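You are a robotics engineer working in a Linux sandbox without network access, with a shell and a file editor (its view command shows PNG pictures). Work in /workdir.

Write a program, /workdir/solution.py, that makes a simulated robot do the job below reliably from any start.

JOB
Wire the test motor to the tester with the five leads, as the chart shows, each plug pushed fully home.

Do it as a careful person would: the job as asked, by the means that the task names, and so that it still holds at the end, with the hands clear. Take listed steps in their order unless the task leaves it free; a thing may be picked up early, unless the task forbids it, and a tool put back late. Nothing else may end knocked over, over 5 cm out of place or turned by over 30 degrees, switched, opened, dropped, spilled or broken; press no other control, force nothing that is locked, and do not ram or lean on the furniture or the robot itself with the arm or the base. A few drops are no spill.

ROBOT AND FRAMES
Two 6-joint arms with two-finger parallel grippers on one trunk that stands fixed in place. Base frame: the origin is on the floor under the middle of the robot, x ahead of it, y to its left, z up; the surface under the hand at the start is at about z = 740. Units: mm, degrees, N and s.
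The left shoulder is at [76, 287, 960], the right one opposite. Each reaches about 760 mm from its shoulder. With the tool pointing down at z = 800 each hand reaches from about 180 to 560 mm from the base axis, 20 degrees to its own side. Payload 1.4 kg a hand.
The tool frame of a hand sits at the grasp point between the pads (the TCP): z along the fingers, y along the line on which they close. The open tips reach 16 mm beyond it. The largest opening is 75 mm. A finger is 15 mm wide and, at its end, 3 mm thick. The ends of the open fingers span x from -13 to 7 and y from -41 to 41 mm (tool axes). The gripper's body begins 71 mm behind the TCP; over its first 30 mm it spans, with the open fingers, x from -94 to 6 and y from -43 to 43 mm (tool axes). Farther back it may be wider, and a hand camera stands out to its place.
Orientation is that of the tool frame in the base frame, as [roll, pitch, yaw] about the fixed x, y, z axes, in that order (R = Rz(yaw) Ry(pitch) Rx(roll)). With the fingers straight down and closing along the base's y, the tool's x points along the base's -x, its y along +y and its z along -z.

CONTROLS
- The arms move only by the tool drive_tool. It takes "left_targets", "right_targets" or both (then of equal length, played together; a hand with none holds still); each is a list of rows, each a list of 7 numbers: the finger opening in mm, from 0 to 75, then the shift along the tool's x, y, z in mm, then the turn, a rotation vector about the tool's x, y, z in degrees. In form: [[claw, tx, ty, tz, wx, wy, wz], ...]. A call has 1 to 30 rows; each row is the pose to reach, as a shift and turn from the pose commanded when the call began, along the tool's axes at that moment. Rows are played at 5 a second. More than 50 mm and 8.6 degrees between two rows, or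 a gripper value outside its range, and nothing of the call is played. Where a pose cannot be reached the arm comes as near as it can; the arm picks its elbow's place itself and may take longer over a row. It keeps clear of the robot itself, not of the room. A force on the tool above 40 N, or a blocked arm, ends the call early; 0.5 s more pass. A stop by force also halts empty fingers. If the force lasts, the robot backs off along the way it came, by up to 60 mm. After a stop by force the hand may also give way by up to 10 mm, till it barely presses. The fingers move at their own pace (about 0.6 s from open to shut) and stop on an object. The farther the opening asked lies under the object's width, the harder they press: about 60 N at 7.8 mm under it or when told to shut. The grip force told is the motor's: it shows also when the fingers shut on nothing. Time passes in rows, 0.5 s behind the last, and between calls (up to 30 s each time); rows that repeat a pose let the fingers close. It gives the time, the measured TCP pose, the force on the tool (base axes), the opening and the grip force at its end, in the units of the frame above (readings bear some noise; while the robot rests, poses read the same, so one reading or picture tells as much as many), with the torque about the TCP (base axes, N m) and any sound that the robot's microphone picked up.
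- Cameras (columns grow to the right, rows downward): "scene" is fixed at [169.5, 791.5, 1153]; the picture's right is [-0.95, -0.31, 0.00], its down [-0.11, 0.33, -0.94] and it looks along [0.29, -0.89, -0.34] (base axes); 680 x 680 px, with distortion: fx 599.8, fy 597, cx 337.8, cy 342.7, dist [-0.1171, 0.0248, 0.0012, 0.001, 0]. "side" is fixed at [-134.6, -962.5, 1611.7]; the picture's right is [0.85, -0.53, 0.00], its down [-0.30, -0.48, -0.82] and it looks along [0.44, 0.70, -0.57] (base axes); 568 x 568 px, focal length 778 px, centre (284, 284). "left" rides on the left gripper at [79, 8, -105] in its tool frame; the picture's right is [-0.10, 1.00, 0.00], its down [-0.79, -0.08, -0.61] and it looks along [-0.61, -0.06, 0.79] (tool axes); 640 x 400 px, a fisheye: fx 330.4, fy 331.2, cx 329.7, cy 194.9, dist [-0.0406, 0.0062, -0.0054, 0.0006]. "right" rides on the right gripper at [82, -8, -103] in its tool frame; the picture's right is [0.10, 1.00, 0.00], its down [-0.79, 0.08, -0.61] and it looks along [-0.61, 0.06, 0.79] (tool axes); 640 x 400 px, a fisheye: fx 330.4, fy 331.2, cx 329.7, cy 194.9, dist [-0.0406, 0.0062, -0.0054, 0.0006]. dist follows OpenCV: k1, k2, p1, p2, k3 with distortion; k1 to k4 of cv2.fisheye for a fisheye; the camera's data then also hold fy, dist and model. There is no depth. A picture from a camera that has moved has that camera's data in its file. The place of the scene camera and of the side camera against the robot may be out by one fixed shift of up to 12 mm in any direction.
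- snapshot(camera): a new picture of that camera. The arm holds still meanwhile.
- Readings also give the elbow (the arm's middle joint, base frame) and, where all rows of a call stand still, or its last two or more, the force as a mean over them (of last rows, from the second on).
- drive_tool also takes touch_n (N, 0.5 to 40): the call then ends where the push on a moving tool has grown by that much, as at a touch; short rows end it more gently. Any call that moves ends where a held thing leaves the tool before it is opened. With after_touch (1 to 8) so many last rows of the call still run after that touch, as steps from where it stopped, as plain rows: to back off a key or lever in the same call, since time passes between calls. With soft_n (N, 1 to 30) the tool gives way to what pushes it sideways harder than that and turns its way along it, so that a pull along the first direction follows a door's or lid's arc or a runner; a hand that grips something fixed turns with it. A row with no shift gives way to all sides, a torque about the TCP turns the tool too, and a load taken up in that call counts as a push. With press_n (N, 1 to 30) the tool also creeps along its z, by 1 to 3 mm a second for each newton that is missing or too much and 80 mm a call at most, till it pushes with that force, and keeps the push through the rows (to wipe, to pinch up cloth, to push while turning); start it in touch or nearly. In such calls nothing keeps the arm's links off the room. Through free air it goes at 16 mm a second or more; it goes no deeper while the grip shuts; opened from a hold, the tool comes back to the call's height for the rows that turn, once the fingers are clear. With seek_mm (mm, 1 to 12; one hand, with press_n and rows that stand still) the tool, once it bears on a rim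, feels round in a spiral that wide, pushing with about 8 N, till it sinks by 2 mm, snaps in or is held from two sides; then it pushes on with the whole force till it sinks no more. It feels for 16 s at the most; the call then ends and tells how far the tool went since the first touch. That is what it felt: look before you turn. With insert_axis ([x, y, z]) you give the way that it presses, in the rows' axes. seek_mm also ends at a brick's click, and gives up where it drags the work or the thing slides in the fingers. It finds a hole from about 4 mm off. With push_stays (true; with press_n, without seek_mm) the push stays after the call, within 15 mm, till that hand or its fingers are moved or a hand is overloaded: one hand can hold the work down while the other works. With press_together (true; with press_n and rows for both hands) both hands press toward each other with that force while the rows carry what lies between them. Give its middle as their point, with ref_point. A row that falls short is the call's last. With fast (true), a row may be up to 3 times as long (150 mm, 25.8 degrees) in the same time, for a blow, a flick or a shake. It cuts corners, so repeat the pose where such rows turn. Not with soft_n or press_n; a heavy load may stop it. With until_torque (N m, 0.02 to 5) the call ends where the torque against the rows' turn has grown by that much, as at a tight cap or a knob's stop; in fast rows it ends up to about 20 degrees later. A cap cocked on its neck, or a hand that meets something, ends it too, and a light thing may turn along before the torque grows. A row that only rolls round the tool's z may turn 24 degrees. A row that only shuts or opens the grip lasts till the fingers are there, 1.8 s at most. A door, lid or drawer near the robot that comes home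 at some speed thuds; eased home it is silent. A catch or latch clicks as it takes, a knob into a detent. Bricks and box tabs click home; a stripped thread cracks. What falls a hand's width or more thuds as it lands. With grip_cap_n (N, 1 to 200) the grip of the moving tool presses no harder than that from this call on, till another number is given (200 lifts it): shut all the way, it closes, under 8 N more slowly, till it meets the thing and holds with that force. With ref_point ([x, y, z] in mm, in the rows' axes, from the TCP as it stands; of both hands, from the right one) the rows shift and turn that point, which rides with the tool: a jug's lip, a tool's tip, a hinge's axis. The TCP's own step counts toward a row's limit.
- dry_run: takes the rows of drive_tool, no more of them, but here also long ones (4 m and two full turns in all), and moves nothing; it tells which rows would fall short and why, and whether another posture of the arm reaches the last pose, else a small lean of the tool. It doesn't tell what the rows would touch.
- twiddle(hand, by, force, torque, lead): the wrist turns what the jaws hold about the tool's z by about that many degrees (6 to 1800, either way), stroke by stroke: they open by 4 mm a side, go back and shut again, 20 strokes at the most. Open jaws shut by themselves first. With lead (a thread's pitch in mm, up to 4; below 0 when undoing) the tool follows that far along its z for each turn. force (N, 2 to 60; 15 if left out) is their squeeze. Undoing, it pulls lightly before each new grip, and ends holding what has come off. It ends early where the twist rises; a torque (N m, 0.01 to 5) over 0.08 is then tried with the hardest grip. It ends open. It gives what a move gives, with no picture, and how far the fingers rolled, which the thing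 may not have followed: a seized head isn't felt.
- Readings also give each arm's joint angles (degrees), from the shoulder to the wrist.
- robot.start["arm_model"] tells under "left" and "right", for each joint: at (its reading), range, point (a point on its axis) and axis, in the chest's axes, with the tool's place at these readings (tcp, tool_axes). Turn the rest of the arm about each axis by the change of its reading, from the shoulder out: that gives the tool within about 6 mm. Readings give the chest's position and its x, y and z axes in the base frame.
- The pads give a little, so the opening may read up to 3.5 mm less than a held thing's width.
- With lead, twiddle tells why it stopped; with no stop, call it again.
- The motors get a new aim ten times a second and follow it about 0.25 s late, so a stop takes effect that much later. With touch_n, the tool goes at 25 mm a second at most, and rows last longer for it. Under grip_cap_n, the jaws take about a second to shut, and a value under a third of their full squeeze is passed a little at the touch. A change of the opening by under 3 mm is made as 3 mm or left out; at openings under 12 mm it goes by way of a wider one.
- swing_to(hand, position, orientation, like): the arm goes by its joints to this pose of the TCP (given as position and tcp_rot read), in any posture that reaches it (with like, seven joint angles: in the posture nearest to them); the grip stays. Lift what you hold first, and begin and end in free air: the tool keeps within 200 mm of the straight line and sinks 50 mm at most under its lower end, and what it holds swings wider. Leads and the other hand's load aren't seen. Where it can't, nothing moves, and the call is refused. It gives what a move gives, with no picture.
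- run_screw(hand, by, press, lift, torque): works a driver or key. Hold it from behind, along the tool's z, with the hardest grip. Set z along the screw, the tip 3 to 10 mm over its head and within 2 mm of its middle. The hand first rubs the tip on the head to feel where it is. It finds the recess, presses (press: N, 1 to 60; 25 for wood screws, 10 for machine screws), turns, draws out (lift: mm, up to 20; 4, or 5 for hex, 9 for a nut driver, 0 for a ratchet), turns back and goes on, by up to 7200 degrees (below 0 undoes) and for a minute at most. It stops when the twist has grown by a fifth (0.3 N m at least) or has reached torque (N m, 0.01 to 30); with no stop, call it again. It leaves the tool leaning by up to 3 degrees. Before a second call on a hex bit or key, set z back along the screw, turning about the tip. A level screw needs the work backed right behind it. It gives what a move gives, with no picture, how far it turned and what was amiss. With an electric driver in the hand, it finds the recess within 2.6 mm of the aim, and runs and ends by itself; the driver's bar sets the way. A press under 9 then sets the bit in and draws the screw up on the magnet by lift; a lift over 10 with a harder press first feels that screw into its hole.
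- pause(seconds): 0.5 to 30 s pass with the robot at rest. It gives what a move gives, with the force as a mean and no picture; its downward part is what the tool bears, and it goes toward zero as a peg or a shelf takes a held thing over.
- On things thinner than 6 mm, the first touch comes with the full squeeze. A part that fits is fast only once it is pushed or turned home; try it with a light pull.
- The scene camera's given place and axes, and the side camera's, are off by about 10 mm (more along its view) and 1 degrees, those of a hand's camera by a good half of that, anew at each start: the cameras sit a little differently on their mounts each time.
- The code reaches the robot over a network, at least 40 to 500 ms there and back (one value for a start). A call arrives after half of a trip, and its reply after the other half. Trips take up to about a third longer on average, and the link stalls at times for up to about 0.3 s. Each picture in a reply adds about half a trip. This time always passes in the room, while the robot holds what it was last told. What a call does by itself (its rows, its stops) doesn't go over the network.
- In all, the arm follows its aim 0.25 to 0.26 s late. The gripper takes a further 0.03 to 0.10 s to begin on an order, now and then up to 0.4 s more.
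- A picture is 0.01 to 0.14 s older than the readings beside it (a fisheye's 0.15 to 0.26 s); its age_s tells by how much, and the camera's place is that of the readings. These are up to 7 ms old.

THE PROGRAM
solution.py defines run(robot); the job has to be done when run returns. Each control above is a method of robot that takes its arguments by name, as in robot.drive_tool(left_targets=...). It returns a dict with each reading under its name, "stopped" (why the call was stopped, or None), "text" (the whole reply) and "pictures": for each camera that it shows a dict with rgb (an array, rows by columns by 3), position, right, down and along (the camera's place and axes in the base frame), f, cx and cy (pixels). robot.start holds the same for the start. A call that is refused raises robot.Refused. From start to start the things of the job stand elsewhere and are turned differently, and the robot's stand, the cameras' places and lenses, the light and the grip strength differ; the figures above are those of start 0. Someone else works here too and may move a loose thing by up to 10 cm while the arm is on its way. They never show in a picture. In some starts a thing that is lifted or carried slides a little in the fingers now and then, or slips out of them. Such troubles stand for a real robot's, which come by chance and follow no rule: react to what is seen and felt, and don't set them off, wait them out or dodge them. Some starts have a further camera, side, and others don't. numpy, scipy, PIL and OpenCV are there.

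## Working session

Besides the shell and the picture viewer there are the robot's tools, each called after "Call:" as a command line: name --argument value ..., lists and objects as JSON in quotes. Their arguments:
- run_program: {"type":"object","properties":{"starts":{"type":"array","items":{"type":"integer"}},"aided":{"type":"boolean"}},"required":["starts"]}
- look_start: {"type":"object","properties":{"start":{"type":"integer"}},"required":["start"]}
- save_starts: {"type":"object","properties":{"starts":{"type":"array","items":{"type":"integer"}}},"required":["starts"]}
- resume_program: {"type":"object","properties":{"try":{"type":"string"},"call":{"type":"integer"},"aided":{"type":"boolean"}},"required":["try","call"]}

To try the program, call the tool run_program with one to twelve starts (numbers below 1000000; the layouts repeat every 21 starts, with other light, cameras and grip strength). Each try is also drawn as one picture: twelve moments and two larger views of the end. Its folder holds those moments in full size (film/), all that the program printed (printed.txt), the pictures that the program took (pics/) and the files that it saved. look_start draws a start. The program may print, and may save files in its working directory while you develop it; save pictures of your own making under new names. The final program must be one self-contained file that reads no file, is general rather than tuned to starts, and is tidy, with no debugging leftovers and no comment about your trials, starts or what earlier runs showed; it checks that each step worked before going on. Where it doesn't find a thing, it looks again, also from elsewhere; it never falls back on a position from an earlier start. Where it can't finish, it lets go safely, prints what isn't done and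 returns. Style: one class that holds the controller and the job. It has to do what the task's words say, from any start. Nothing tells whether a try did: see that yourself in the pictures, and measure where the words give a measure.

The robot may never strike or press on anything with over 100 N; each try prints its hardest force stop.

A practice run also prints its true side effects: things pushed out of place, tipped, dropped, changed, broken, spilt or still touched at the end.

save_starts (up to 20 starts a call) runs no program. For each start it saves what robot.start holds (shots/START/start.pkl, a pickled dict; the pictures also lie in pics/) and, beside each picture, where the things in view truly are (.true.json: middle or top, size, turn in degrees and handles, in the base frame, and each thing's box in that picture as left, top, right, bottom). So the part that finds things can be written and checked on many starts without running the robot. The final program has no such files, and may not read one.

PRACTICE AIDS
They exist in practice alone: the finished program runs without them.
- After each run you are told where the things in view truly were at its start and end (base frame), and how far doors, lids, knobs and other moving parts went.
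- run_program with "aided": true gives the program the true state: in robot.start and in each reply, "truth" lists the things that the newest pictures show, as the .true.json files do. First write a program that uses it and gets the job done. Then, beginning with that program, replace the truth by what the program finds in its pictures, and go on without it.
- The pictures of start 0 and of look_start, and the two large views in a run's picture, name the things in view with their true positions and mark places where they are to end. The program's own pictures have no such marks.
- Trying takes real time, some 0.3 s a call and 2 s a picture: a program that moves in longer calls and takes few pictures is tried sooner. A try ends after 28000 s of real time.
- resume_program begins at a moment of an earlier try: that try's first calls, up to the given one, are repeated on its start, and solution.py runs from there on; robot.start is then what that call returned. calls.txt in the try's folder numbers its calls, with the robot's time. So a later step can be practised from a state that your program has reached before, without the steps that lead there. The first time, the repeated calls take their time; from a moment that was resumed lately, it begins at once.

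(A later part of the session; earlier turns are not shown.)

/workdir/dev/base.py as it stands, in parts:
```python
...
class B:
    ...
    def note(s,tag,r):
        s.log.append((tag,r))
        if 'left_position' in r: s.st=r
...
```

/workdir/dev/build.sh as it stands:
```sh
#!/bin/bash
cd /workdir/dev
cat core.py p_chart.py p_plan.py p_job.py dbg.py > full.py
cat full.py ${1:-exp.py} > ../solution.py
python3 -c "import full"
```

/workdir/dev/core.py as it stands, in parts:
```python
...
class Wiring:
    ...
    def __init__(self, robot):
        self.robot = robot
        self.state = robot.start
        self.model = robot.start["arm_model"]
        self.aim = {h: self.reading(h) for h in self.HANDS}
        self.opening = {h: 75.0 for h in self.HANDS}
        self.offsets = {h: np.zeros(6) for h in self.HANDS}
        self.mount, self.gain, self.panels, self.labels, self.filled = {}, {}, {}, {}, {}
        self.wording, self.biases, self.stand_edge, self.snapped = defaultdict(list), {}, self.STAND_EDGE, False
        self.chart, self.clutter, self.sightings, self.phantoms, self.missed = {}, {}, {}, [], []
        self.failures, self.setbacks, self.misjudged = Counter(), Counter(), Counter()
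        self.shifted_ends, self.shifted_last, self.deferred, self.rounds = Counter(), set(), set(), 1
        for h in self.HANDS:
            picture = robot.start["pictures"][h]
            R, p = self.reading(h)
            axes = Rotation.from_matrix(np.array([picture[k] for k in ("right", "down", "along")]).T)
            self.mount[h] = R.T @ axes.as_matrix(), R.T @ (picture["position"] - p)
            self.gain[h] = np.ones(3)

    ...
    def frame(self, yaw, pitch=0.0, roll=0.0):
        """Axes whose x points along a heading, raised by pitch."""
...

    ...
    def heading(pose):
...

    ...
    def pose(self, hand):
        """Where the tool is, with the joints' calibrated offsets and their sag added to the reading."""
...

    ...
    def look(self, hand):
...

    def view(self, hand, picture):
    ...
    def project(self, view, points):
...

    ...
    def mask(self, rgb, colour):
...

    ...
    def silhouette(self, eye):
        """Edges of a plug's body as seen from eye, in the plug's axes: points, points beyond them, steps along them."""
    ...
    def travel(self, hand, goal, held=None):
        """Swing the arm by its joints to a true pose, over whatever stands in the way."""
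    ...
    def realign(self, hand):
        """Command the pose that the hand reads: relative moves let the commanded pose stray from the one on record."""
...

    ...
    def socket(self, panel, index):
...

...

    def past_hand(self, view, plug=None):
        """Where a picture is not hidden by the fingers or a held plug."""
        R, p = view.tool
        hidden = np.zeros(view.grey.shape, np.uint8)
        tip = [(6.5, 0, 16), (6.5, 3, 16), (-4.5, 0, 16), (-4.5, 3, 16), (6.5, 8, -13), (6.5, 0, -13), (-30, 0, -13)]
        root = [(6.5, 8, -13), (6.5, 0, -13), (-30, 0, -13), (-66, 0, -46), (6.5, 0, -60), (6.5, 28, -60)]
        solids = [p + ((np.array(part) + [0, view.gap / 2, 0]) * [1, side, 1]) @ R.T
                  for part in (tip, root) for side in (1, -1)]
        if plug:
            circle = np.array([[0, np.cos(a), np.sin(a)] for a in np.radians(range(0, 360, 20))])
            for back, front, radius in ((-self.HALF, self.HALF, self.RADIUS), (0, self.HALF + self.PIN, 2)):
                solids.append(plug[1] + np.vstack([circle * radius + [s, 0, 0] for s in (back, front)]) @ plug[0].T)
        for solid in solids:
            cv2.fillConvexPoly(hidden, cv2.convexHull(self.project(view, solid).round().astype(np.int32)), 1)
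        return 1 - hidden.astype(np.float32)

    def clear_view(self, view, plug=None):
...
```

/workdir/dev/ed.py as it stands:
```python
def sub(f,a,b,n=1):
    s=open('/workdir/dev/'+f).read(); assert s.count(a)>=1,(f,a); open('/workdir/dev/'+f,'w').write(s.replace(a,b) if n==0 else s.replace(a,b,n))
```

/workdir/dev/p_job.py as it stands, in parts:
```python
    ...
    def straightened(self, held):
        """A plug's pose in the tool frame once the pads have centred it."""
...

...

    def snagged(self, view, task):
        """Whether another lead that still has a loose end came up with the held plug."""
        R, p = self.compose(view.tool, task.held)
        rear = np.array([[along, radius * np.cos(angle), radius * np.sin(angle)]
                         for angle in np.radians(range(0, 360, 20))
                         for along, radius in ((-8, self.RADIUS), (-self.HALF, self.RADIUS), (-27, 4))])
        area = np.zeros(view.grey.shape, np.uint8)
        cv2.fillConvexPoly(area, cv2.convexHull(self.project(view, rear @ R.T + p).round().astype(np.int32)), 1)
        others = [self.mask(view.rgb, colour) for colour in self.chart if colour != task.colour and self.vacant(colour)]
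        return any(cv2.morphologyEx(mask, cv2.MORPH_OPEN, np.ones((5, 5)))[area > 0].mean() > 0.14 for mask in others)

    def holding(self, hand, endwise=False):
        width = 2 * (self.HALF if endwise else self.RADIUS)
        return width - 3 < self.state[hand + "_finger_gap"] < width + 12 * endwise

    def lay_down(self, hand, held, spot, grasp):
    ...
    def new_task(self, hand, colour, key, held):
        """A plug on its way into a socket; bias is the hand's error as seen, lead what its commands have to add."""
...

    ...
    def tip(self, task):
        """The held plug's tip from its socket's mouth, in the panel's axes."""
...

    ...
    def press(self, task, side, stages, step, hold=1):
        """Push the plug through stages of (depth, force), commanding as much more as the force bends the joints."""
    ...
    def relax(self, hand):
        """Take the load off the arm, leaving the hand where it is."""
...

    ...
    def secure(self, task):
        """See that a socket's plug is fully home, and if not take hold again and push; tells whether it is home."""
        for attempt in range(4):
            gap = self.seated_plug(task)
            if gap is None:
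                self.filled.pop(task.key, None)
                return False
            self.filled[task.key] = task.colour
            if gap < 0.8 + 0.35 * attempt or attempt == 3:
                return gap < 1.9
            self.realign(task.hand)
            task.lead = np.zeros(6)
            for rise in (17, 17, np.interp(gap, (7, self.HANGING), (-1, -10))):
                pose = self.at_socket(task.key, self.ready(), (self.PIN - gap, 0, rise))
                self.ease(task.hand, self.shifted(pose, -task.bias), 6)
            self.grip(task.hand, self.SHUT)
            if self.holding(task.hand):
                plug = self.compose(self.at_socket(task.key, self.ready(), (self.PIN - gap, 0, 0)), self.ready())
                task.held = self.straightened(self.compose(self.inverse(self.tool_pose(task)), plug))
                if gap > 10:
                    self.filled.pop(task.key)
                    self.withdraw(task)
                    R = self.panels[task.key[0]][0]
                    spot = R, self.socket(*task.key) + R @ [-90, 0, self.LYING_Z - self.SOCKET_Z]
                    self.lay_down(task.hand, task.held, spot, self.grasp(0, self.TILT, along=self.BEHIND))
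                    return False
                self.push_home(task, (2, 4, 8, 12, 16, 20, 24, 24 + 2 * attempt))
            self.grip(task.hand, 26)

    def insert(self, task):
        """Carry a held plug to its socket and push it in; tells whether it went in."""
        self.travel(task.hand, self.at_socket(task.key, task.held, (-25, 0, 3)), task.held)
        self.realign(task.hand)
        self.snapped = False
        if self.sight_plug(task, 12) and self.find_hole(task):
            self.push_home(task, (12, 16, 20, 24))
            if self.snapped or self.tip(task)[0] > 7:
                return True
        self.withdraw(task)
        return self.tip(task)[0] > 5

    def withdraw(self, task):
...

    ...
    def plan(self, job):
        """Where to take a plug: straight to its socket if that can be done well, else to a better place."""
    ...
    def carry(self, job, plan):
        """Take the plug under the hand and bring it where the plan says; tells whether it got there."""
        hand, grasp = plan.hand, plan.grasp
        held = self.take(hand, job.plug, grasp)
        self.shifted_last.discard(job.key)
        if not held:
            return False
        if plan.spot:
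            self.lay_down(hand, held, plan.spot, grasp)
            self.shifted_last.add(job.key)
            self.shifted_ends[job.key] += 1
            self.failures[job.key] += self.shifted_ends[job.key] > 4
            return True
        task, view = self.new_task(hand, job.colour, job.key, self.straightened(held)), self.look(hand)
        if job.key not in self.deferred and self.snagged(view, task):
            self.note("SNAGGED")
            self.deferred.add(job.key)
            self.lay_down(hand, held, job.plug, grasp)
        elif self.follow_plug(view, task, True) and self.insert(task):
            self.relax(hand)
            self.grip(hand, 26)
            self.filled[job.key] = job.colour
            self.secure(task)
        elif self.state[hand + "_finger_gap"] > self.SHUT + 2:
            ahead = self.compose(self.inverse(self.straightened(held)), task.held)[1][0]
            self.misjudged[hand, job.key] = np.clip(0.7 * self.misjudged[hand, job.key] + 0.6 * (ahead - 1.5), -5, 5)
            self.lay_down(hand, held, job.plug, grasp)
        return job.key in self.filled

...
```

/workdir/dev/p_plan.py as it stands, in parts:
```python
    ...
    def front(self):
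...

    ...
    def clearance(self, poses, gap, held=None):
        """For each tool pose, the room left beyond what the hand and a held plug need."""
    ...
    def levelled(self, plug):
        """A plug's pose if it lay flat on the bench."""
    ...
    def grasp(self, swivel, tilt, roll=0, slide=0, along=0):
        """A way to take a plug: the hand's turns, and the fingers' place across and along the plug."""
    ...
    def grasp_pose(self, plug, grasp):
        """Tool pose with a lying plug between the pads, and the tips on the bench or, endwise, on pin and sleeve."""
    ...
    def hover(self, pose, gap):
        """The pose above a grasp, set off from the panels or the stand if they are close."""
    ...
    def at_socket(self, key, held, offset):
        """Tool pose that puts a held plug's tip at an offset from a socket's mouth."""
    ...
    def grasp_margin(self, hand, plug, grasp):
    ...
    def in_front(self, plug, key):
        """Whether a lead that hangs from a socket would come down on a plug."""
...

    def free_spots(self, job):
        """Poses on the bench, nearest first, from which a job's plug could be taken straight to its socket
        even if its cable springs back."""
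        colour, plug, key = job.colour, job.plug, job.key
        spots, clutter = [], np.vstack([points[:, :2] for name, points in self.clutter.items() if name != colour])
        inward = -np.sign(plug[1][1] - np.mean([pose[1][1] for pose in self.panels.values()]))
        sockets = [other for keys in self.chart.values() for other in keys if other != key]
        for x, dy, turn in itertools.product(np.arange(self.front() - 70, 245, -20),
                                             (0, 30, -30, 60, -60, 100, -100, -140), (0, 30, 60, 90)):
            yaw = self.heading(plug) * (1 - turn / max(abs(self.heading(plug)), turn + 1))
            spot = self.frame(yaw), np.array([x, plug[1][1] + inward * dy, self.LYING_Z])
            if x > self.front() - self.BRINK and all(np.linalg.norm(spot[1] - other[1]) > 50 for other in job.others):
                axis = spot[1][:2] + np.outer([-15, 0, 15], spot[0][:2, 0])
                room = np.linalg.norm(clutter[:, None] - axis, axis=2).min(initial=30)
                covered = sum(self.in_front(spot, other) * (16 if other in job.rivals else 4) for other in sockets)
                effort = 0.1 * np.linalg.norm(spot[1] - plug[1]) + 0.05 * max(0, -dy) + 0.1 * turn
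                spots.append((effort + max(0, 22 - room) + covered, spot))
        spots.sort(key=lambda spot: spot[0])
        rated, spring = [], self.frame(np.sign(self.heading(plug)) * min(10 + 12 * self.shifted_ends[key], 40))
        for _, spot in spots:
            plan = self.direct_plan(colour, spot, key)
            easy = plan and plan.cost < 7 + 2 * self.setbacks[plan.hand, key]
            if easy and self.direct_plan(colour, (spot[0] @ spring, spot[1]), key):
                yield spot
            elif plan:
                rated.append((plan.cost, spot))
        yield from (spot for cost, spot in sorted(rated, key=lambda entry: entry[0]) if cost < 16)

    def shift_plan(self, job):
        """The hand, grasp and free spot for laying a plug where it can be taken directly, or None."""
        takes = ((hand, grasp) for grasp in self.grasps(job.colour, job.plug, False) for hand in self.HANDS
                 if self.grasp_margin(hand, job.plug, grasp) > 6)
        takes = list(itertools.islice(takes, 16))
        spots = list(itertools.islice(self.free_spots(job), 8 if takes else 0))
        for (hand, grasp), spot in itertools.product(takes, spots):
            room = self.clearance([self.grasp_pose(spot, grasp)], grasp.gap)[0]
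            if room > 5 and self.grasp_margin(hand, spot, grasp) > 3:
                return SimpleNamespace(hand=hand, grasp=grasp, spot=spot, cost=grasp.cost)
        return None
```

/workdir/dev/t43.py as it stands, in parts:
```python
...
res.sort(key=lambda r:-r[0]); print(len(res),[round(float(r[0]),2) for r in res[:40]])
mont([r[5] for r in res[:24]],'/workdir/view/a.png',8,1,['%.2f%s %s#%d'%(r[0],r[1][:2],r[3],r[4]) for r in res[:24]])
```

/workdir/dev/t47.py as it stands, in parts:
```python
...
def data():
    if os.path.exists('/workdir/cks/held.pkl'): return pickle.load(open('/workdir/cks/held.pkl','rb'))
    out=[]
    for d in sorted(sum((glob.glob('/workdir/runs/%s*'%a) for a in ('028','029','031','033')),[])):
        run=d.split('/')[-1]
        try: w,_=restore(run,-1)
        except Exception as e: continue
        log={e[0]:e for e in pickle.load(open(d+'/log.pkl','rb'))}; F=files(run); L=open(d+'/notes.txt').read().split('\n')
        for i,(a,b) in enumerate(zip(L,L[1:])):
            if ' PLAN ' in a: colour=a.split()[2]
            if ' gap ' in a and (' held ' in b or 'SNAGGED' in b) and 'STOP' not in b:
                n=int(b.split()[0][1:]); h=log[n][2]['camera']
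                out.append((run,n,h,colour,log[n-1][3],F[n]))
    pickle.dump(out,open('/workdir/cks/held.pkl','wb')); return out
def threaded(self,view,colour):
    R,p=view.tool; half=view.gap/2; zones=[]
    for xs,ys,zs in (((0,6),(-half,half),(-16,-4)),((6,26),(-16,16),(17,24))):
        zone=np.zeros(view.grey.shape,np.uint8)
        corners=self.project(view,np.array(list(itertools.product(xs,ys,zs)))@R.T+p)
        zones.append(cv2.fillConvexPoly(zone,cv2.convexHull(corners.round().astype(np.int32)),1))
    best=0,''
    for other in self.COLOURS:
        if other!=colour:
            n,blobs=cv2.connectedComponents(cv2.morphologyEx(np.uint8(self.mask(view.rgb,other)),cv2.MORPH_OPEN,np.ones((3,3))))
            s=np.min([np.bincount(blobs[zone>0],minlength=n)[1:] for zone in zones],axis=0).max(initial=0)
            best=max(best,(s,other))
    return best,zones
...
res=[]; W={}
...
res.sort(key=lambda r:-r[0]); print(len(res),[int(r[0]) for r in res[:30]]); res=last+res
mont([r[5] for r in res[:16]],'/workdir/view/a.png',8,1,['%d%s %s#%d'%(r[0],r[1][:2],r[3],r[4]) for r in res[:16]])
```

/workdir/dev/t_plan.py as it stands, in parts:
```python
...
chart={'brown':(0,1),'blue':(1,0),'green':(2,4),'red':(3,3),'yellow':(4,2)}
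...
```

View /workdir/view/a.png

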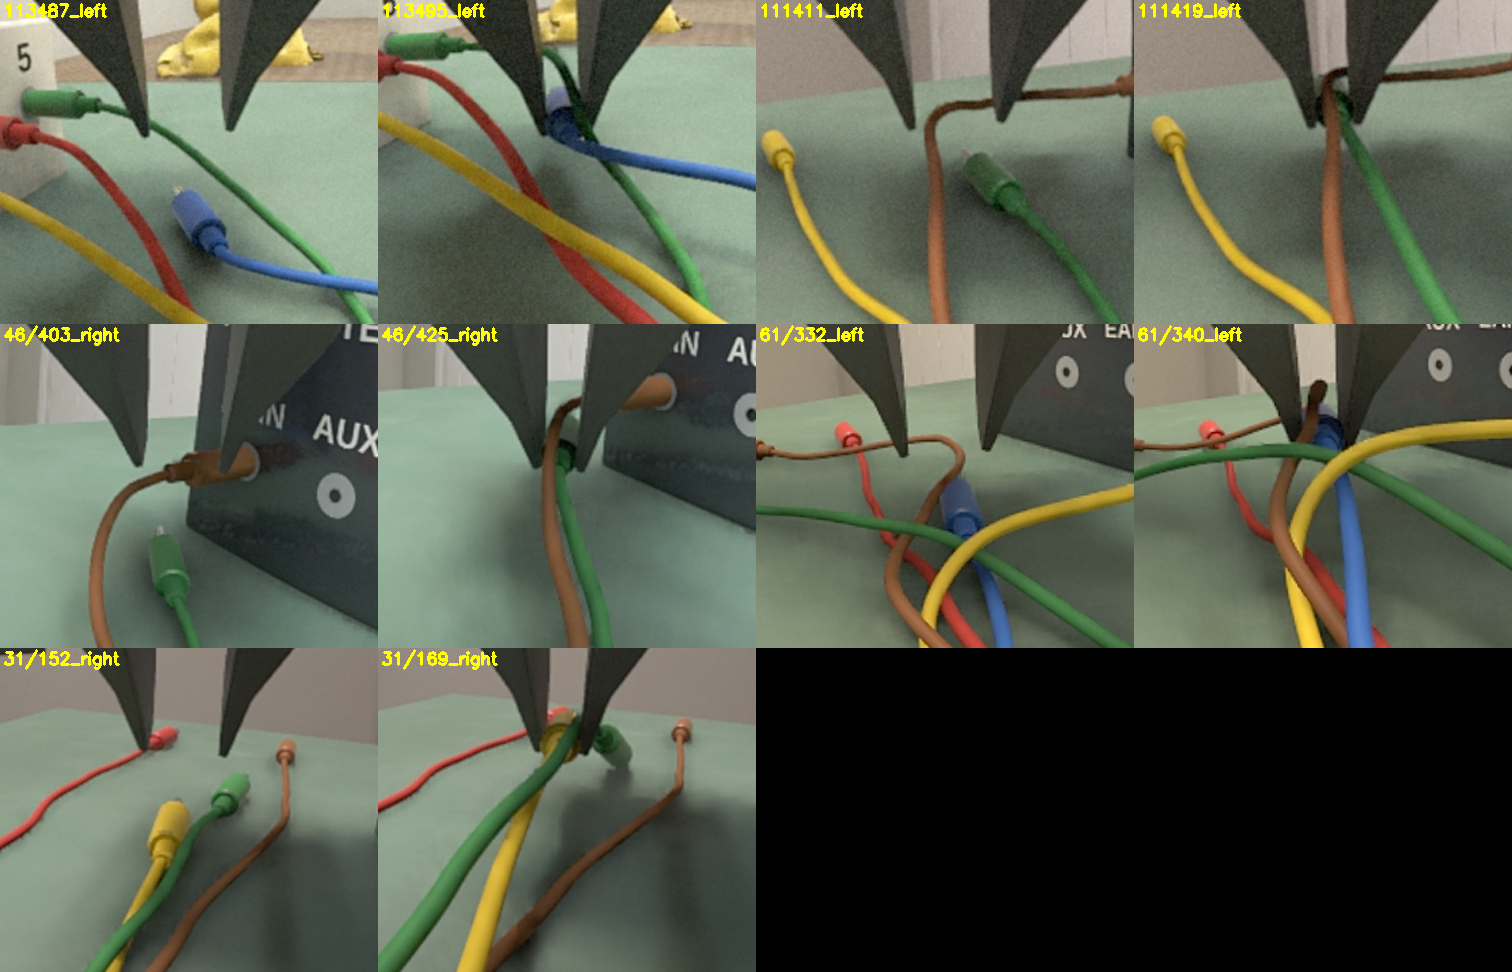

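```bash
cd /workdir/dev; sed -i 's#cks/held.pkl#cks/hover.pkl#g' t47.py; python3 t47.py && echo ok
```

```text
[np.int64(0), np.int64(13)]
401 [55, 0, 0, 0, 0, 0, 0, 0, 0, 0, 0, 0, 0, 0, 0, 0, 0, 0, 0, 0, 0, 0, 0, 0, 0, 0, 0, 0, 0, 0]
ok
```

View /workdir/view/a.png

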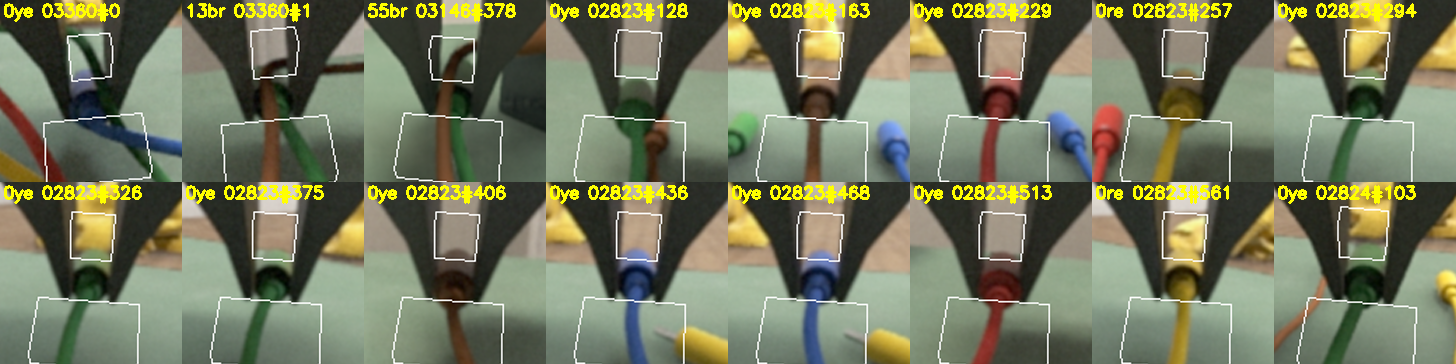

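```bash
cd /workdir/dev; python3 - <<'E'
from ed import sub
sub('t47.py',"(((0,6),(-half,half),(-16,-4)),((6,26),(-16,16),(17,24)))","(((2,6),(-half,half),(-10,2)),((6,8),(-half-5,half+5),(11,18)))")
sub('t47.py',"self.mask(view.rgb,other)","self.mask(2*view.rgb,other)")
sub('t47.py',"res[:16]],'/w","res[:24]],'/w"); sub('t47.py',"for r in res[:16]])","for r in res[:24]])")
E
python3 t47.py
```

```text
[np.int64(16), np.int64(132)]
401 [103, 42, 12, 0, 0, 0, 0, 0, 0, 0, 0, 0, 0, 0, 0, 0, 0, 0, 0, 0, 0, 0, 0, 0, 0, 0, 0, 0, 0, 0]
```

View /workdir/view/a.png

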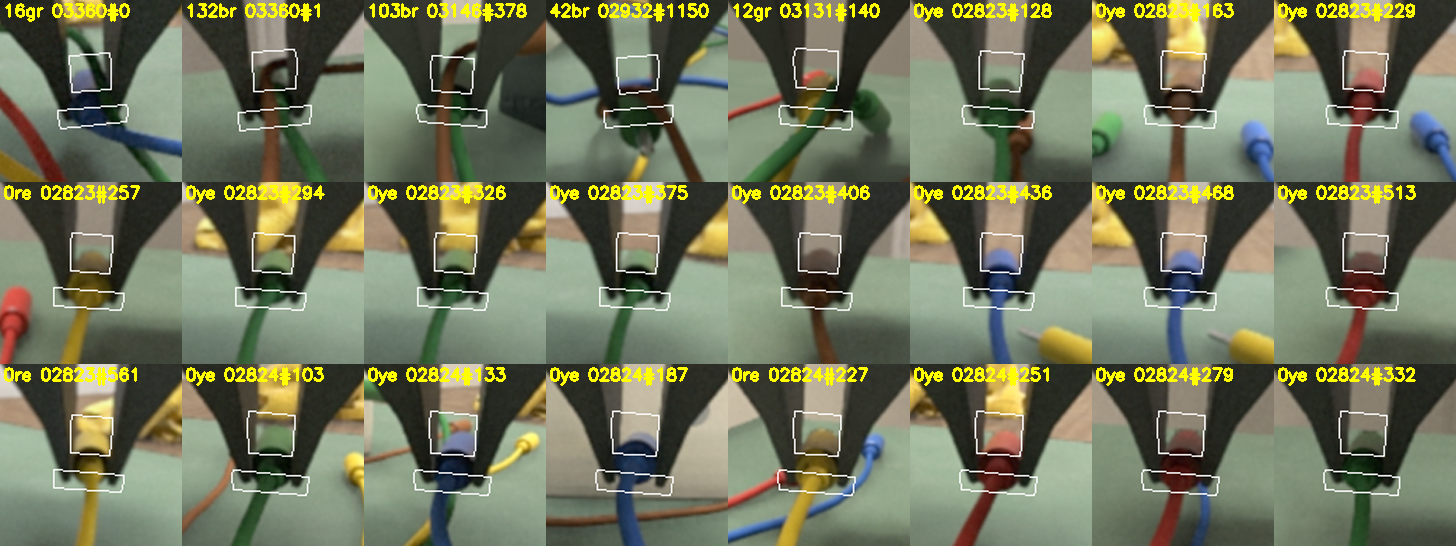

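```bash
cd /workdir/dev; for z in "(-10,4)),((6,8),(-half-5,half+5),(9,18)" "(-10,5)),((6,8),(-half-6,half+6),(8,18)" ; do sed "s/(-10,2)),((6,8),(-half-5,half+5),(11,18)/$z/" t47.py > t47b.py; python3 t47b.py; done
```

```text
[np.int64(34), np.int64(160)]
401 [120, 77, 32, 8, 3, 0, 0, 0, 0, 0, 0, 0, 0, 0, 0, 0, 0, 0, 0, 0, 0, 0, 0, 0, 0, 0, 0, 0, 0, 0]
[np.int64(42), np.int64(175)]
401 [133, 89, 46, 22, 9, 0, 0, 0, 0, 0, 0, 0, 0, 0, 0, 0, 0, 0, 0, 0, 0, 0, 0, 0, 0, 0, 0, 0, 0, 0]
```

```bash
cd /workdir/runs; cat 031*/notes.txt 033*/notes.txt | grep -A1 STOP | grep -v '^--' | paste - - | sed -E 's/#[0-9]+ //g; s/[-0-9.]+/N/g' | cut -c1-150 | awk -F'\t' '{split($2,a," "); print substr($1,1,90), "->", a[1]}' | sort | uniq -c | sort -rn | head -20; cat 031*/notes.txt 033*/notes.txt | grep -c SNAG; cat ../dev/exp.py; cat ../dev/e_tug.py
```

```text
    118 STOP right row N (right hand): the arm was blocked -> press
     65 press ((N) N) tip [N N N] SNAP -> STOP
     58 STOP left row N (left hand): the arm was blocked -> press
     14 press ((N) N) tip [N N N]  -> STOP
      5 press ((N) N) tip [N N N ] SNAP -> STOP
      3 press ((N) N) tip [ N N N]  -> STOP
      2 down N [N N N N N N] [N N N] -> STOP
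      2 down N [ N N N N N N] [N N N] -> STOP
      2 STOP left row N (left hand): the arm was blocked -> STOP
      1 spot N N N (N N N yN pN) T(N N N tN) N -> STOP
      1 sight N True tip [N N N] bias [ N N N N N N ] (N N N yN pN) T(N N N tN) -> STOP
      1 press (N N) tip [N N N] SNAP -> STOP
      1 press ((N) N) tip [N N N] SNAP -> 
      1 STOP right row N (right hand): the force on the tool passed its limit at N N  -> MARK
      1 STOP left row N (left hand): the held thing left the tool -> down
      1 STOP left row N (left hand): the force on the tool passed its limit at N N  -> seat
      1 STOP left row N (left hand): the force on the tool passed its limit at N N  -> MARK
      1 STOP left None [row N (row N: joint N at its end (N is at the shoulder); short by N mm and -> MARK
2
def run(robot):
    robot=Spy(robot); w=Wiring(robot); robot.w=w
    try: w.perform()
    finally:
        print(len(w.filled),'filled',{k[0][0]+str(k[1]):v for k,v in w.failures.items() if v},'rounds',w.rounds); robot.save()
def run(robot):
    robot=Spy(robot); w,extra=robot.restore('031_start31',563); w.deferred=set(); w.rounds=2
    try:
        robot.mark('',hand='right',quiet=True)
        w.scan('right',thorough=True); pickle.dump(w.clutter,open('clutter.pkl','wb'))
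        w.tug('green'); w.sightings={}
        print('undone',w.wire('right'),dict(w.failures))
    finally:
        robot.save()
```

```bash
cd /workdir/dev
python3 - <<'E'
from ed import sub
s=open('p_job.py').read()
a=s.index('    def snagged(self, view, task):'); b=s.index('    def holding(self')
s=s[:a]+'''    def snagged(self, view, colour):
        """The other leads that run through the slot between the fingers, in front of the held plug."""
        (R, p), half, snagged = view.tool, view.gap / 2, []
        slot, tips = (self.silhouette(view, [np.array(list(itertools.product(*box))) @ R.T + p]) > 0
                      for box in (((2, 6), (-half, half), (-10, 5)), ((6, 8), (-half - 6, half + 6), (8, 18))))
        for other in set(self.COLOURS) - {colour}:
            mask = cv2.morphologyEx(np.uint8(self.mask(2 * view.rgb, other)), cv2.MORPH_OPEN, np.ones((3, 3)))
            count, blobs = cv2.connectedComponents(mask)
            if np.any(np.minimum(*(np.bincount(blobs[zone], minlength=count)[1:] for zone in (slot, tips))) > 6):
                snagged.append(other)
        return snagged

'''+s[b:]
open('p_job.py','w').write(s)
sub('core.py','''    def past_hand(self, view, plug=None):
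        """Where a picture is not hidden by the fingers or a held plug."""
        R, p = view.tool
        hidden = np.zeros(view.grey.shape, np.uint8)
''','''    def silhouette(self, view, solids):
        """Where a picture shows convex solids, each given by its corners."""
        shown = np.zeros(view.grey.shape, np.uint8)
        for solid in solids:
            cv2.fillConvexPoly(shown, cv2.convexHull(self.project(view, solid).round().astype(np.int32)), 1)
        return shown.astype(np.float32)

    def past_hand(self, view, plug=None):
        """Where a picture is not hidden by the fingers or a held plug."""
        R, p = view.tool
''')
sub('core.py','''        for solid in solids:
            cv2.fillConvexPoly(hidden, cv2.convexHull(self.project(view, solid).round().astype(np.int32)), 1)
        return 1 - hidden.astype(np.float32)
''','''        return 1 - self.silhouette(view, solids)
''')
sub('core.py','''        self.failures, self.setbacks, self.misjudged = Counter(), Counter(), Counter()
        self.shifted_ends, self.shifted_last, self.deferred, self.rounds = Counter(), set(), set(), 1
''','''        self.failures, self.setbacks, self.misjudged, self.snags = Counter(), Counter(), Counter(), Counter()
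        self.shifted_ends, self.shifted_last, self.deferred, self.redone = Counter(), set(), set(), Counter()
        self.rounds = 1
''')
# planning
sub('p_plan.py','''    def free_spots(self, job):
        """Poses on the bench, nearest first, from which a job's plug could be taken straight to its socket
        even if its cable springs back."""
        colour, plug, key = job.colour, job.plug, job.key
        spots, clutter = [], np.vstack([points[:, :2] for name, points in self.clutter.items() if name != colour])
        inward = -np.sign(plug[1][1] - np.mean([pose[1][1] for pose in self.panels.values()]))
        sockets = [other for keys in self.chart.values() for other in keys if other != key]
        for x, dy, turn in itertools.product(np.arange(self.front() - 70, 245, -20),
                                             (0, 30, -30, 60, -60, 100, -100, -140), (0, 30, 60, 90)):
            yaw = self.heading(plug) * (1 - turn / max(abs(self.heading(plug)), turn + 1))
            spot = self.frame(yaw), np.array([x, plug[1][1] + inward * dy, self.LYING_Z])
            if x > self.front() - self.BRINK and all(np.linalg.norm(spot[1] - other[1]) > 50 for other in job.others):
                axis = spot[1][:2] + np.outer([-15, 0, 15], spot[0][:2, 0])
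                room = np.linalg.norm(clutter[:, None] - axis, axis=2).min(initial=30)
                covered = sum(self.in_front(spot, other) * (16 if other in job.rivals else 4) for other in sockets)
                effort = 0.1 * np.linalg.norm(spot[1] - plug[1]) + 0.05 * max(0, -dy) + 0.1 * turn
                spots.append((effort + max(0, 22 - room) + covered, spot))
        spots.sort(key=lambda spot: spot[0])
        rated, spring = [], self.frame(np.sign(self.heading(plug)) * min(10 + 12 * self.shifted_ends[key], 40))
        for _, spot in spots:
''','''    def ranked_spots(self, job, spots):
        """Of poses on the bench, each with a cost, those fit for a job's plug: the near and uncluttered ones first."""
        clutter = np.vstack([points[:, :2] for name, points in self.clutter.items() if name != job.colour])
        ranked, sockets = [], [key for keys in self.chart.values() for key in keys if key != job.key]
        for cost, (R, p) in spots:
            within = max(245, self.front() - self.BRINK) < p[0] < self.front() - 55
            if within and all(np.linalg.norm(p - other[1]) > 50 for other in job.others):
                room = cdist(clutter, p[:2] + np.outer([-15, 0, 15], R[:2, 0])).min(initial=30)
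                covered = sum(self.in_front((R, p), key) * (16 if key in job.rivals else 4) for key in sockets)
                ranked.append((cost + 0.1 * np.linalg.norm(p - job.plug[1]) + max(0, 22 - room) + covered, (R, p)))
        return [spot for _, spot in sorted(ranked, key=lambda entry: entry[0])]

    def can_lay(self, hand, spot, grasp):
        room = self.clearance([self.grasp_pose(spot, grasp)], grasp.gap)[0]
        return room > 5 and self.grasp_margin(hand, spot, grasp) > 3

    def spot_aside(self, job, plan):
        """Where to lay a job's plug so that it lies clear of a lead that it has picked up, without straining that."""
        R, p = self.levelled(job.plug)
        spots = [(0, (R, p + reach * self.frame(bearing)[:, 0])) for reach in (35, 55) for bearing in range(0, 360, 30)]
        fit = (spot for spot in self.ranked_spots(job, spots) if self.can_lay(plan.hand, spot, plan.grasp))
        return next(fit, job.plug)

    def free_spots(self, job):
        """Poses on the bench, nearest first, from which a job's plug could be taken straight to its socket
        even if its cable springs back."""
        colour, plug, key, spots = job.colour, job.plug, job.key, []
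        inward = -np.sign(plug[1][1] - np.mean([pose[1][1] for pose in self.panels.values()]))
        for depth, dy, turn in itertools.product(range(70, 230, 20), (0, 30, -30, 60, -60, 100, -100, -140),
                                                 (0, 30, 60, 90)):
            yaw = self.heading(plug) * (1 - turn / max(abs(self.heading(plug)), turn + 1))
            place = np.array([self.front() - depth, plug[1][1] + inward * dy, self.LYING_Z])
            spots.append((0.05 * max(0, -dy) + 0.1 * turn, (self.frame(yaw), place)))
        rated, spring = [], self.frame(np.sign(self.heading(plug)) * min(10 + 12 * self.shifted_ends[key], 40))
        for spot in self.ranked_spots(job, spots):
''')
sub('p_plan.py','''            room = self.clearance([self.grasp_pose(spot, grasp)], grasp.gap)[0]
            if room > 5 and self.grasp_margin(hand, spot, grasp) > 3:
                return''','''            if self.can_lay(hand, spot, grasp):
                return''')
# job
sub('p_job.py','''        if not held:
            return False
        if plan.spot:
            self.lay_down(hand, held, plan.spot, grasp)
            self.shifted_last.add(job.key)
            self.shifted_ends[job.key] += 1
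            self.failures[job.key] += self.shifted_ends[job.key] > 4
            return True
        task, view = self.new_task(hand, job.colour, job.key, self.straightened(held)), self.look(hand)
        if job.key not in self.deferred and self.snagged(view, task):
            self.note("SNAGGED")
            self.deferred.add(job.key)
            self.lay_down(hand, held, job.plug, grasp)
        elif self.follow_plug''','''        if not held:
            return False
        view = self.look(hand)
        snagged = self.snagged(view, job.colour)
        self.note("SNAGGED", snagged, only=bool(snagged))
        if snagged and self.snags[job.key] < 3 * self.rounds:
            self.snags[job.key] += 1
            self.deferred |= {job.key} if any(map(self.vacant, snagged)) else set()
            self.lay_down(hand, held, self.spot_aside(job, plan), grasp)
            return False
        if plan.spot:
            arrived = self.travel(hand, self.hover(self.grasp_pose(plan.spot, grasp), grasp.gap), held)
            self.lay_down(hand, held, plan.spot if arrived else job.plug, grasp)
            self.shifted_last.add(job.key)
            self.shifted_ends[job.key] += 1
            return arrived and self.shifted_ends[job.key] <= 4
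        task = self.new_task(hand, job.colour, job.key, self.straightened(held))
        if self.follow_plug''')
sub('p_job.py','''        self.travel(task.hand, self.at_socket(task.key, task.held, (-25, 0, 3)), task.held)
        self.realign(task.hand)
''','''        if not self.travel(task.hand, self.at_socket(task.key, task.held, (-25, 0, 3)), task.held):
            return False
        self.realign(task.hand)
''')
sub('p_job.py','''                if gap > 10:
                    self.filled.pop(task.key)
                    self.withdraw(task)
                    R = self.panels[task.key[0]][0]
                    spot = R, self.socket(*task.key) + R @ [-90, 0, self.LYING_Z - self.SOCKET_Z]
                    self.lay_down(task.hand, task.held, spot, self.grasp(0, self.TILT, along=self.BEHIND))
                    return False
''','''                jammed = attempt == 2 and gap > 1.9 and self.redone[task.key] < 2
                if (gap > 10 or jammed) and self.pull_out(task):
                    return False
''')
sub('p_job.py','''    def insert(self, task):''','''    def pull_out(self, task):
        """Draw a held plug that will not go home out of its socket and lay it down; tells whether it came out."""
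        self.redone[task.key] += 1
        for force in (8, 16, 24):
            if self.tip(task)[0] > 5:
                self.press(task, self.tip(task)[1:], [(8, -force)], 12, 3)
                self.relax(task.hand)
        self.withdraw(task)
        if self.tip(task)[0] > 0:
            return False
        del self.filled[task.key]
        R = self.panels[task.key[0]][0]
        spot = R, self.socket(*task.key) + R @ [-100, 0, self.LYING_Z - self.SOCKET_Z]
        self.lay_down(task.hand, task.held, spot, self.grasp(0, self.TILT, along=self.BEHIND))
        return True

    def insert(self, task):''')
E
grep -n "shifted_ends\[job.key\] > 4\|failures" p_job.py | head -20; ./build.sh; python3 t_plan.py 2>&1 | tail -5
```

```text
178:        for pitch in (0, 6, -6, -12) if self.failures[job.key] % 3 < 2 else (0,):
255:        if slid > stayed + 0.09 + 0.01 * self.failures[task.key]:
571:        troubles = job.quality < self.LIKELY, self.failures[job.key] // 3, job.key in self.deferred, job.crowded
588:        return sorted((job for job in jobs if self.failures[job.key] < 5 * self.rounds), key=self.urgency)
626:        self.failures[key] += 1
```

Call:
run_program --starts '[111,113,132,134,128,129,131,137,140,142,144,136]' --aided true

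```text
start 111: the program crashed; ended at 53 s after 32 calls; force stops 0; side effects: none; picture: runs/035_start111/film.png
truly, at the start (base frame, mm): brown lead middle [500.0, -168.0, 742.0]; brown plug middle [523.0, 104.0, 746.0], turned -10.0 degrees; brown plug middle [487.0, -441.0, 746.0], turned -156.0 degrees; blue lead middle [293.0, 4.0, 742.0]; blue plug middle [297.0, 278.0, 746.0], turned -15.0 degrees; blue plug middle [288.0, -270.0, 746.0], turned -165.0 degrees; green lead middle [485.0, 11.0, 743.0]; green plug middle [537.0, 280.0, 746.0], turned -13.0 degrees; green plug middle [435.0, -258.0, 746.0], turned 173.0 degrees; red lead middle [329.0, -100.0, 742.0]; red plug middle [329.0, 174.0, 746.0], turned -44.0 degrees; red plug middle [329.0, -374.0, 746.0], turned -144.0 degrees; yellow lead middle [435.0, 46.0, 742.0]; yellow plug middle [379.0, 314.0, 746.0], turned -155.0 degrees; yellow plug middle [489.0, -222.0, 746.0], turned 4.0 degrees; yellow t-shirt middle [525.0, -686.0, 775.0], its own corners (two of the hem, then the upper outer ends) [[530.0, -606.0, 742.0], [548.0, -681.0, 741.0], [427.0, -703.0, 741.0], [598.0, -626.0, 743.0]], the middle of its top edge [473.0, -778.0, 742.0], 17% lying open
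truly, at the end (base frame, mm): brown lead middle [500.0, -168.0, 742.0]; brown plug middle [523.0, 104.0, 746.0], turned -10.0 degrees; brown plug middle [487.0, -441.0, 746.0], turned -156.0 degrees; blue lead middle [293.0, 4.0, 742.0]; blue plug middle [297.0, 278.0, 746.0], turned -15.0 degrees; blue plug middle [288.0, -270.0, 746.0], turned -165.0 degrees; green lead middle [485.0, 11.0, 743.0]; green plug middle [537.0, 280.0, 746.0], turned -13.0 degrees; green plug middle [435.0, -258.0, 746.0], turned 173.0 degrees; red lead middle [329.0, -100.0, 742.0]; red plug middle [329.0, 174.0, 746.0], turned -44.0 degrees; red plug middle [329.0, -374.0, 746.0], turned -144.0 degrees; yellow lead middle [435.0, 46.0, 742.0]; yellow plug middle [379.0, 314.0, 746.0], turned -155.0 degrees; yellow plug middle [489.0, -222.0, 746.0], turned 4.0 degrees; yellow t-shirt middle [525.0, -686.0, 775.0], its own corners (two of the hem, then the upper outer ends) [[530.0, -606.0, 742.0], [548.0, -681.0, 741.0], [427.0, -703.0, 741.0], [598.0, -626.0, 743.0]], the middle of its top edge [473.0, -778.0, 742.0], 17% lying open
0 filled {} rounds 1
Traceback (most recent call last):
  File "solution.py", line 1747, in run
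    try: w.perform()
         ~~~~~~~~~^^
  File "solution.py", line 1683, in perform
    for panel, index in self.wire():
                        ~~~~~~~~~^^
  File "solution.py", line 1657, in wire
    used = next(filter(None, map(self.work_on, self.jobs(self.scan(hand)))), None)
                                                         ~~~~~~~~~^^^^^^
  File "solution.py", line 1124, in scan
    for quality, plug in sorted(plugs + self.loose_plugs(view, colour), key=lambda entry: -entry[0]):
                                        ~~~~~~~~~~~~~~~~^^^^^^^^^^^^^^
  File "solution.py", line 1090, in loose_plugs
    score, plug = self.search_plug(view, colour, plug, range(-4, 5), range(-2, 3), [0], yaws=range(-8, 9, 4))
                  ~~~~~~~~~~~~~~~~^^^^^^^^^^^^^^^^^^^^^^^^^^^^^^^^^^^^^^^^^^^^^^^^^^^^^^^^^^^^^^^^^^^^^^^^^^^
  File "solution.py", line 357, in search_plug
    points, beyond, step = self.silhouette(R.T @ (self.camera(view)[1] - plug[1]))
                           ~~~~~~~~~~~~~~~^^^^^^^^^^^^^^^^^^^^^^^^^^^^^^^^^^^^^^^^
TypeError: Wiring.silhouette() missing 1 required positional argument: 'solids'

start 113: the program crashed; ended at 45 s after 28 calls; force stops 0; side effects: none; picture: runs/035_start113/film.png
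truly, at the start (base frame, mm): brown lead middle [374.0, 110.0, 744.0]; brown plug middle [330.0, 381.0, 746.0], turned -171.0 degrees; brown plug middle [415.0, -162.0, 746.0], turned 9.0 degrees; blue lead middle [359.0, -108.0, 743.0]; blue plug middle [350.0, 165.0, 747.0], turned 178.0 degrees; blue plug middle [376.0, -382.0, 747.0], turned 2.0 degrees; green lead middle [495.0, 72.0, 742.0]; green plug middle [484.0, 346.0, 746.0], turned -6.0 degrees; green plug middle [506.0, -201.0, 746.0], turned -160.0 degrees; red lead middle [373.0, 109.0, 744.0]; red plug middle [399.0, 374.0, 746.0], turned -3.0 degrees; red plug middle [346.0, -156.0, 746.0], turned 10.0 degrees; yellow lead middle [374.0, -14.0, 742.0]; yellow plug middle [365.0, 260.0, 746.0], turned 4.0 degrees; yellow plug middle [378.0, -288.0, 746.0], turned -177.0 degrees; yellow t-shirt middle [525.0, -636.0, 775.0], its own corners (two of the hem, then the upper outer ends) [[530.0, -556.0, 742.0], [548.0, -632.0, 741.0], [427.0, -653.0, 741.0], [598.0, -576.0, 743.0]], the middle of its top edge [472.0, -728.0, 742.0], 17% lying open
truly, at the end (base frame, mm): brown lead middle [374.0, 110.0, 744.0]; brown plug middle [330.0, 381.0, 746.0], turned -171.0 degrees; brown plug middle [415.0, -162.0, 746.0], turned 9.0 degrees; blue lead middle [359.0, -108.0, 743.0]; blue plug middle [350.0, 165.0, 747.0], turned 178.0 degrees; blue plug middle [376.0, -382.0, 747.0], turned 2.0 degrees; green lead middle [495.0, 72.0, 742.0]; green plug middle [484.0, 346.0, 746.0], turned -6.0 degrees; green plug middle [506.0, -201.0, 746.0], turned -160.0 degrees; red lead middle [373.0, 109.0, 744.0]; red plug middle [399.0, 374.0, 746.0], turned -3.0 degrees; red plug middle [346.0, -156.0,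 746.0], turned 10.0 degrees; yellow lead middle [374.0, -14.0, 742.0]; yellow plug middle [365.0, 260.0, 746.0], turned 4.0 degrees; yellow plug middle [378.0, -288.0, 746.0], turned -177.0 degrees; yellow t-shirt middle [525.0, -636.0, 775.0], its own corners (two of the hem, then the upper outer ends) [[530.0, -556.0, 742.0], [548.0, -632.0, 741.0], [427.0, -653.0, 741.0], [598.0, -576.0, 743.0]], the middle of its top edge [472.0, -728.0, 742.0], 17% lying open
0 filled {} rounds 1
Traceback (most recent call last):
  File "solution.py", line 1747, in run
    try: w.perform()
         ~~~~~~~~~^^
  File "solution.py", line 1683, in perform
    for panel, index in self.wire():
                        ~~~~~~~~~^^
  File "solution.py", line 1657, in wire
    used = next(filter(None, map(self.work_on, self.jobs(self.scan(hand)))), None)
                                                         ~~~~~~~~~^^^^^^
  File "solution.py", line 1124, in scan
    for quality, plug in sorted(plugs + self.loose_plugs(view, colour), key=lambda entry: -entry[0]):
                                        ~~~~~~~~~~~~~~~~^^^^^^^^^^^^^^
  File "solution.py", line 1090, in loose_plugs
    score, plug = self.search_plug(view, colour, plug, range(-4, 5), range(-2, 3), [0], yaws=range(-8, 9, 4))
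                  ~~~~~~~~~~~~~~~~^^^^^^^^^^^^^^^^^^^^^^^^^^^^^^^^^^^^^^^^^^^^^^^^^^^^^^^^^^^^^^^^^^^^^^^^^^^
  File "solution.py", line 357, in search_plug
    points, beyond, step = self.silhouette(R.T @ (self.camera(view)[1] - plug[1]))
                           ~~~~~~~~~~~~~~~^^^^^^^^^^^^^^^^^^^^^^^^^^^^^^^^^^^^^^^^
TypeError: Wiring.silhouette() missing 1 required positional argument: 'solids'

start 132: the program crashed; ended at 59 s after 32 calls; force stops 0; side effects: none; picture: runs/035_start132/film.png
truly, at the start (base frame, mm): brown lead middle [500.0, -168.0, 742.0]; brown plug middle [523.0, 103.0, 746.0], turned -10.0 degrees; brown plug middle [487.0, -441.0, 746.0], turned -156.0 degrees; blue lead middle [293.0, 4.0, 742.0]; blue plug middle [297.0, 278.0, 746.0], turned -15.0 degrees; blue plug middle [288.0, -270.0, 746.0], turned -165.0 degrees; green lead middle [485.0, 11.0, 743.0]; green plug middle [537.0, 279.0, 746.0], turned -13.0 degrees; green plug middle [435.0, -259.0, 746.0], turned 173.0 degrees; red lead middle [329.0, -100.0, 742.0]; red plug middle [329.0, 174.0, 746.0], turned -44.0 degrees; red plug middle [329.0, -374.0, 746.0], turned -144.0 degrees; yellow lead middle [435.0, 46.0, 742.0]; yellow plug middle [379.0, 313.0, 746.0], turned -155.0 degrees; yellow plug middle [489.0, -222.0, 746.0], turned 4.0 degrees
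truly, at the end (base frame, mm): brown lead middle [500.0, -168.0, 742.0]; brown plug middle [523.0, 103.0, 746.0], turned -10.0 degrees; brown plug middle [487.0, -441.0, 746.0], turned -156.0 degrees; blue lead middle [293.0, 4.0, 742.0]; blue plug middle [297.0, 278.0, 746.0], turned -15.0 degrees; blue plug middle [288.0, -270.0, 746.0], turned -165.0 degrees; green lead middle [485.0, 11.0, 743.0]; green plug middle [537.0, 279.0, 746.0], turned -13.0 degrees; green plug middle [435.0, -259.0, 746.0], turned 173.0 degrees; red lead middle [329.0, -100.0, 742.0]; red plug middle [329.0, 174.0, 746.0], turned -44.0 degrees; red plug middle [329.0, -374.0, 746.0], turned -144.0 degrees; yellow lead middle [435.0, 46.0, 742.0]; yellow plug middle [379.0, 313.0, 746.0], turned -155.0 degrees; yellow plug middle [489.0, -222.0, 746.0], turned 4.0 degrees; yellow t-shirt middle [525.0, -686.0, 775.0], its own corners (two of the hem, then the upper outer ends) [[530.0, -606.0, 742.0], [548.0, -682.0, 741.0], [427.0, -703.0, 741.0], [598.0, -626.0, 743.0]], the middle of its top edge [472.0, -778.0, 742.0], 17% lying open
0 filled {} rounds 1
Traceback (most recent call last):
  File "solution.py", line 1747, in run
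    try: w.perform()
         ~~~~~~~~~^^
  File "solution.py", line 1683, in perform
    for panel, index in self.wire():
                        ~~~~~~~~~^^
  File "solution.py", line 1657, in wire
    used = next(filter(None, map(self.work_on, self.jobs(self.scan(hand)))), None)
                                                         ~~~~~~~~~^^^^^^
  File "solution.py", line 1124, in scan
    for quality, plug in sorted(plugs + self.loose_plugs(view, colour), key=lambda entry: -entry[0]):
                                        ~~~~~~~~~~~~~~~~^^^^^^^^^^^^^^
  File "solution.py", line 1090, in loose_plugs
    score, plug = self.search_plug(view, colour, plug, range(-4, 5), range(-2, 3), [0], yaws=range(-8, 9, 4))
                  ~~~~~~~~~~~~~~~~^^^^^^^^^^^^^^^^^^^^^^^^^^^^^^^^^^^^^^^^^^^^^^^^^^^^^^^^^^^^^^^^^^^^^^^^^^^
  File "solution.py", line 357, in search_plug
    points, beyond, step = self.silhouette(R.T @ (self.camera(view)[1] - plug[1]))
                           ~~~~~~~~~~~~~~~^^^^^^^^^^^^^^^^^^^^^^^^^^^^^^^^^^^^^^^^
TypeError: Wiring.silhouette() missing 1 required positional argument: 'solids'

start 134: the program crashed; ended at 45 s after 28 calls; force stops 0; side effects: none; picture: runs/035_start134/film.png
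truly, at the start (base frame, mm): brown lead middle [374.0, 110.0, 744.0]; brown plug middle [330.0, 381.0, 746.0], turned -171.0 degrees; brown plug middle [415.0, -162.0, 746.0], turned 9.0 degrees; blue lead middle [359.0, -108.0, 743.0]; blue plug middle [349.0, 165.0, 747.0], turned 178.0 degrees; blue plug middle [377.0, -382.0, 747.0], turned 2.0 degrees; green lead middle [495.0, 73.0, 742.0]; green plug middle [484.0, 347.0, 746.0], turned -6.0 degrees; green plug middle [506.0, -201.0, 746.0], turned -160.0 degrees; red lead middle [373.0, 109.0, 744.0]; red plug middle [399.0, 374.0, 746.0], turned -3.0 degrees; red plug middle [346.0, -156.0, 746.0], turned 10.0 degrees; yellow lead middle [374.0, -14.0, 742.0]; yellow plug middle [365.0, 260.0, 746.0], turned 4.0 degrees; yellow plug middle [378.0, -288.0, 746.0], turned -177.0 degrees
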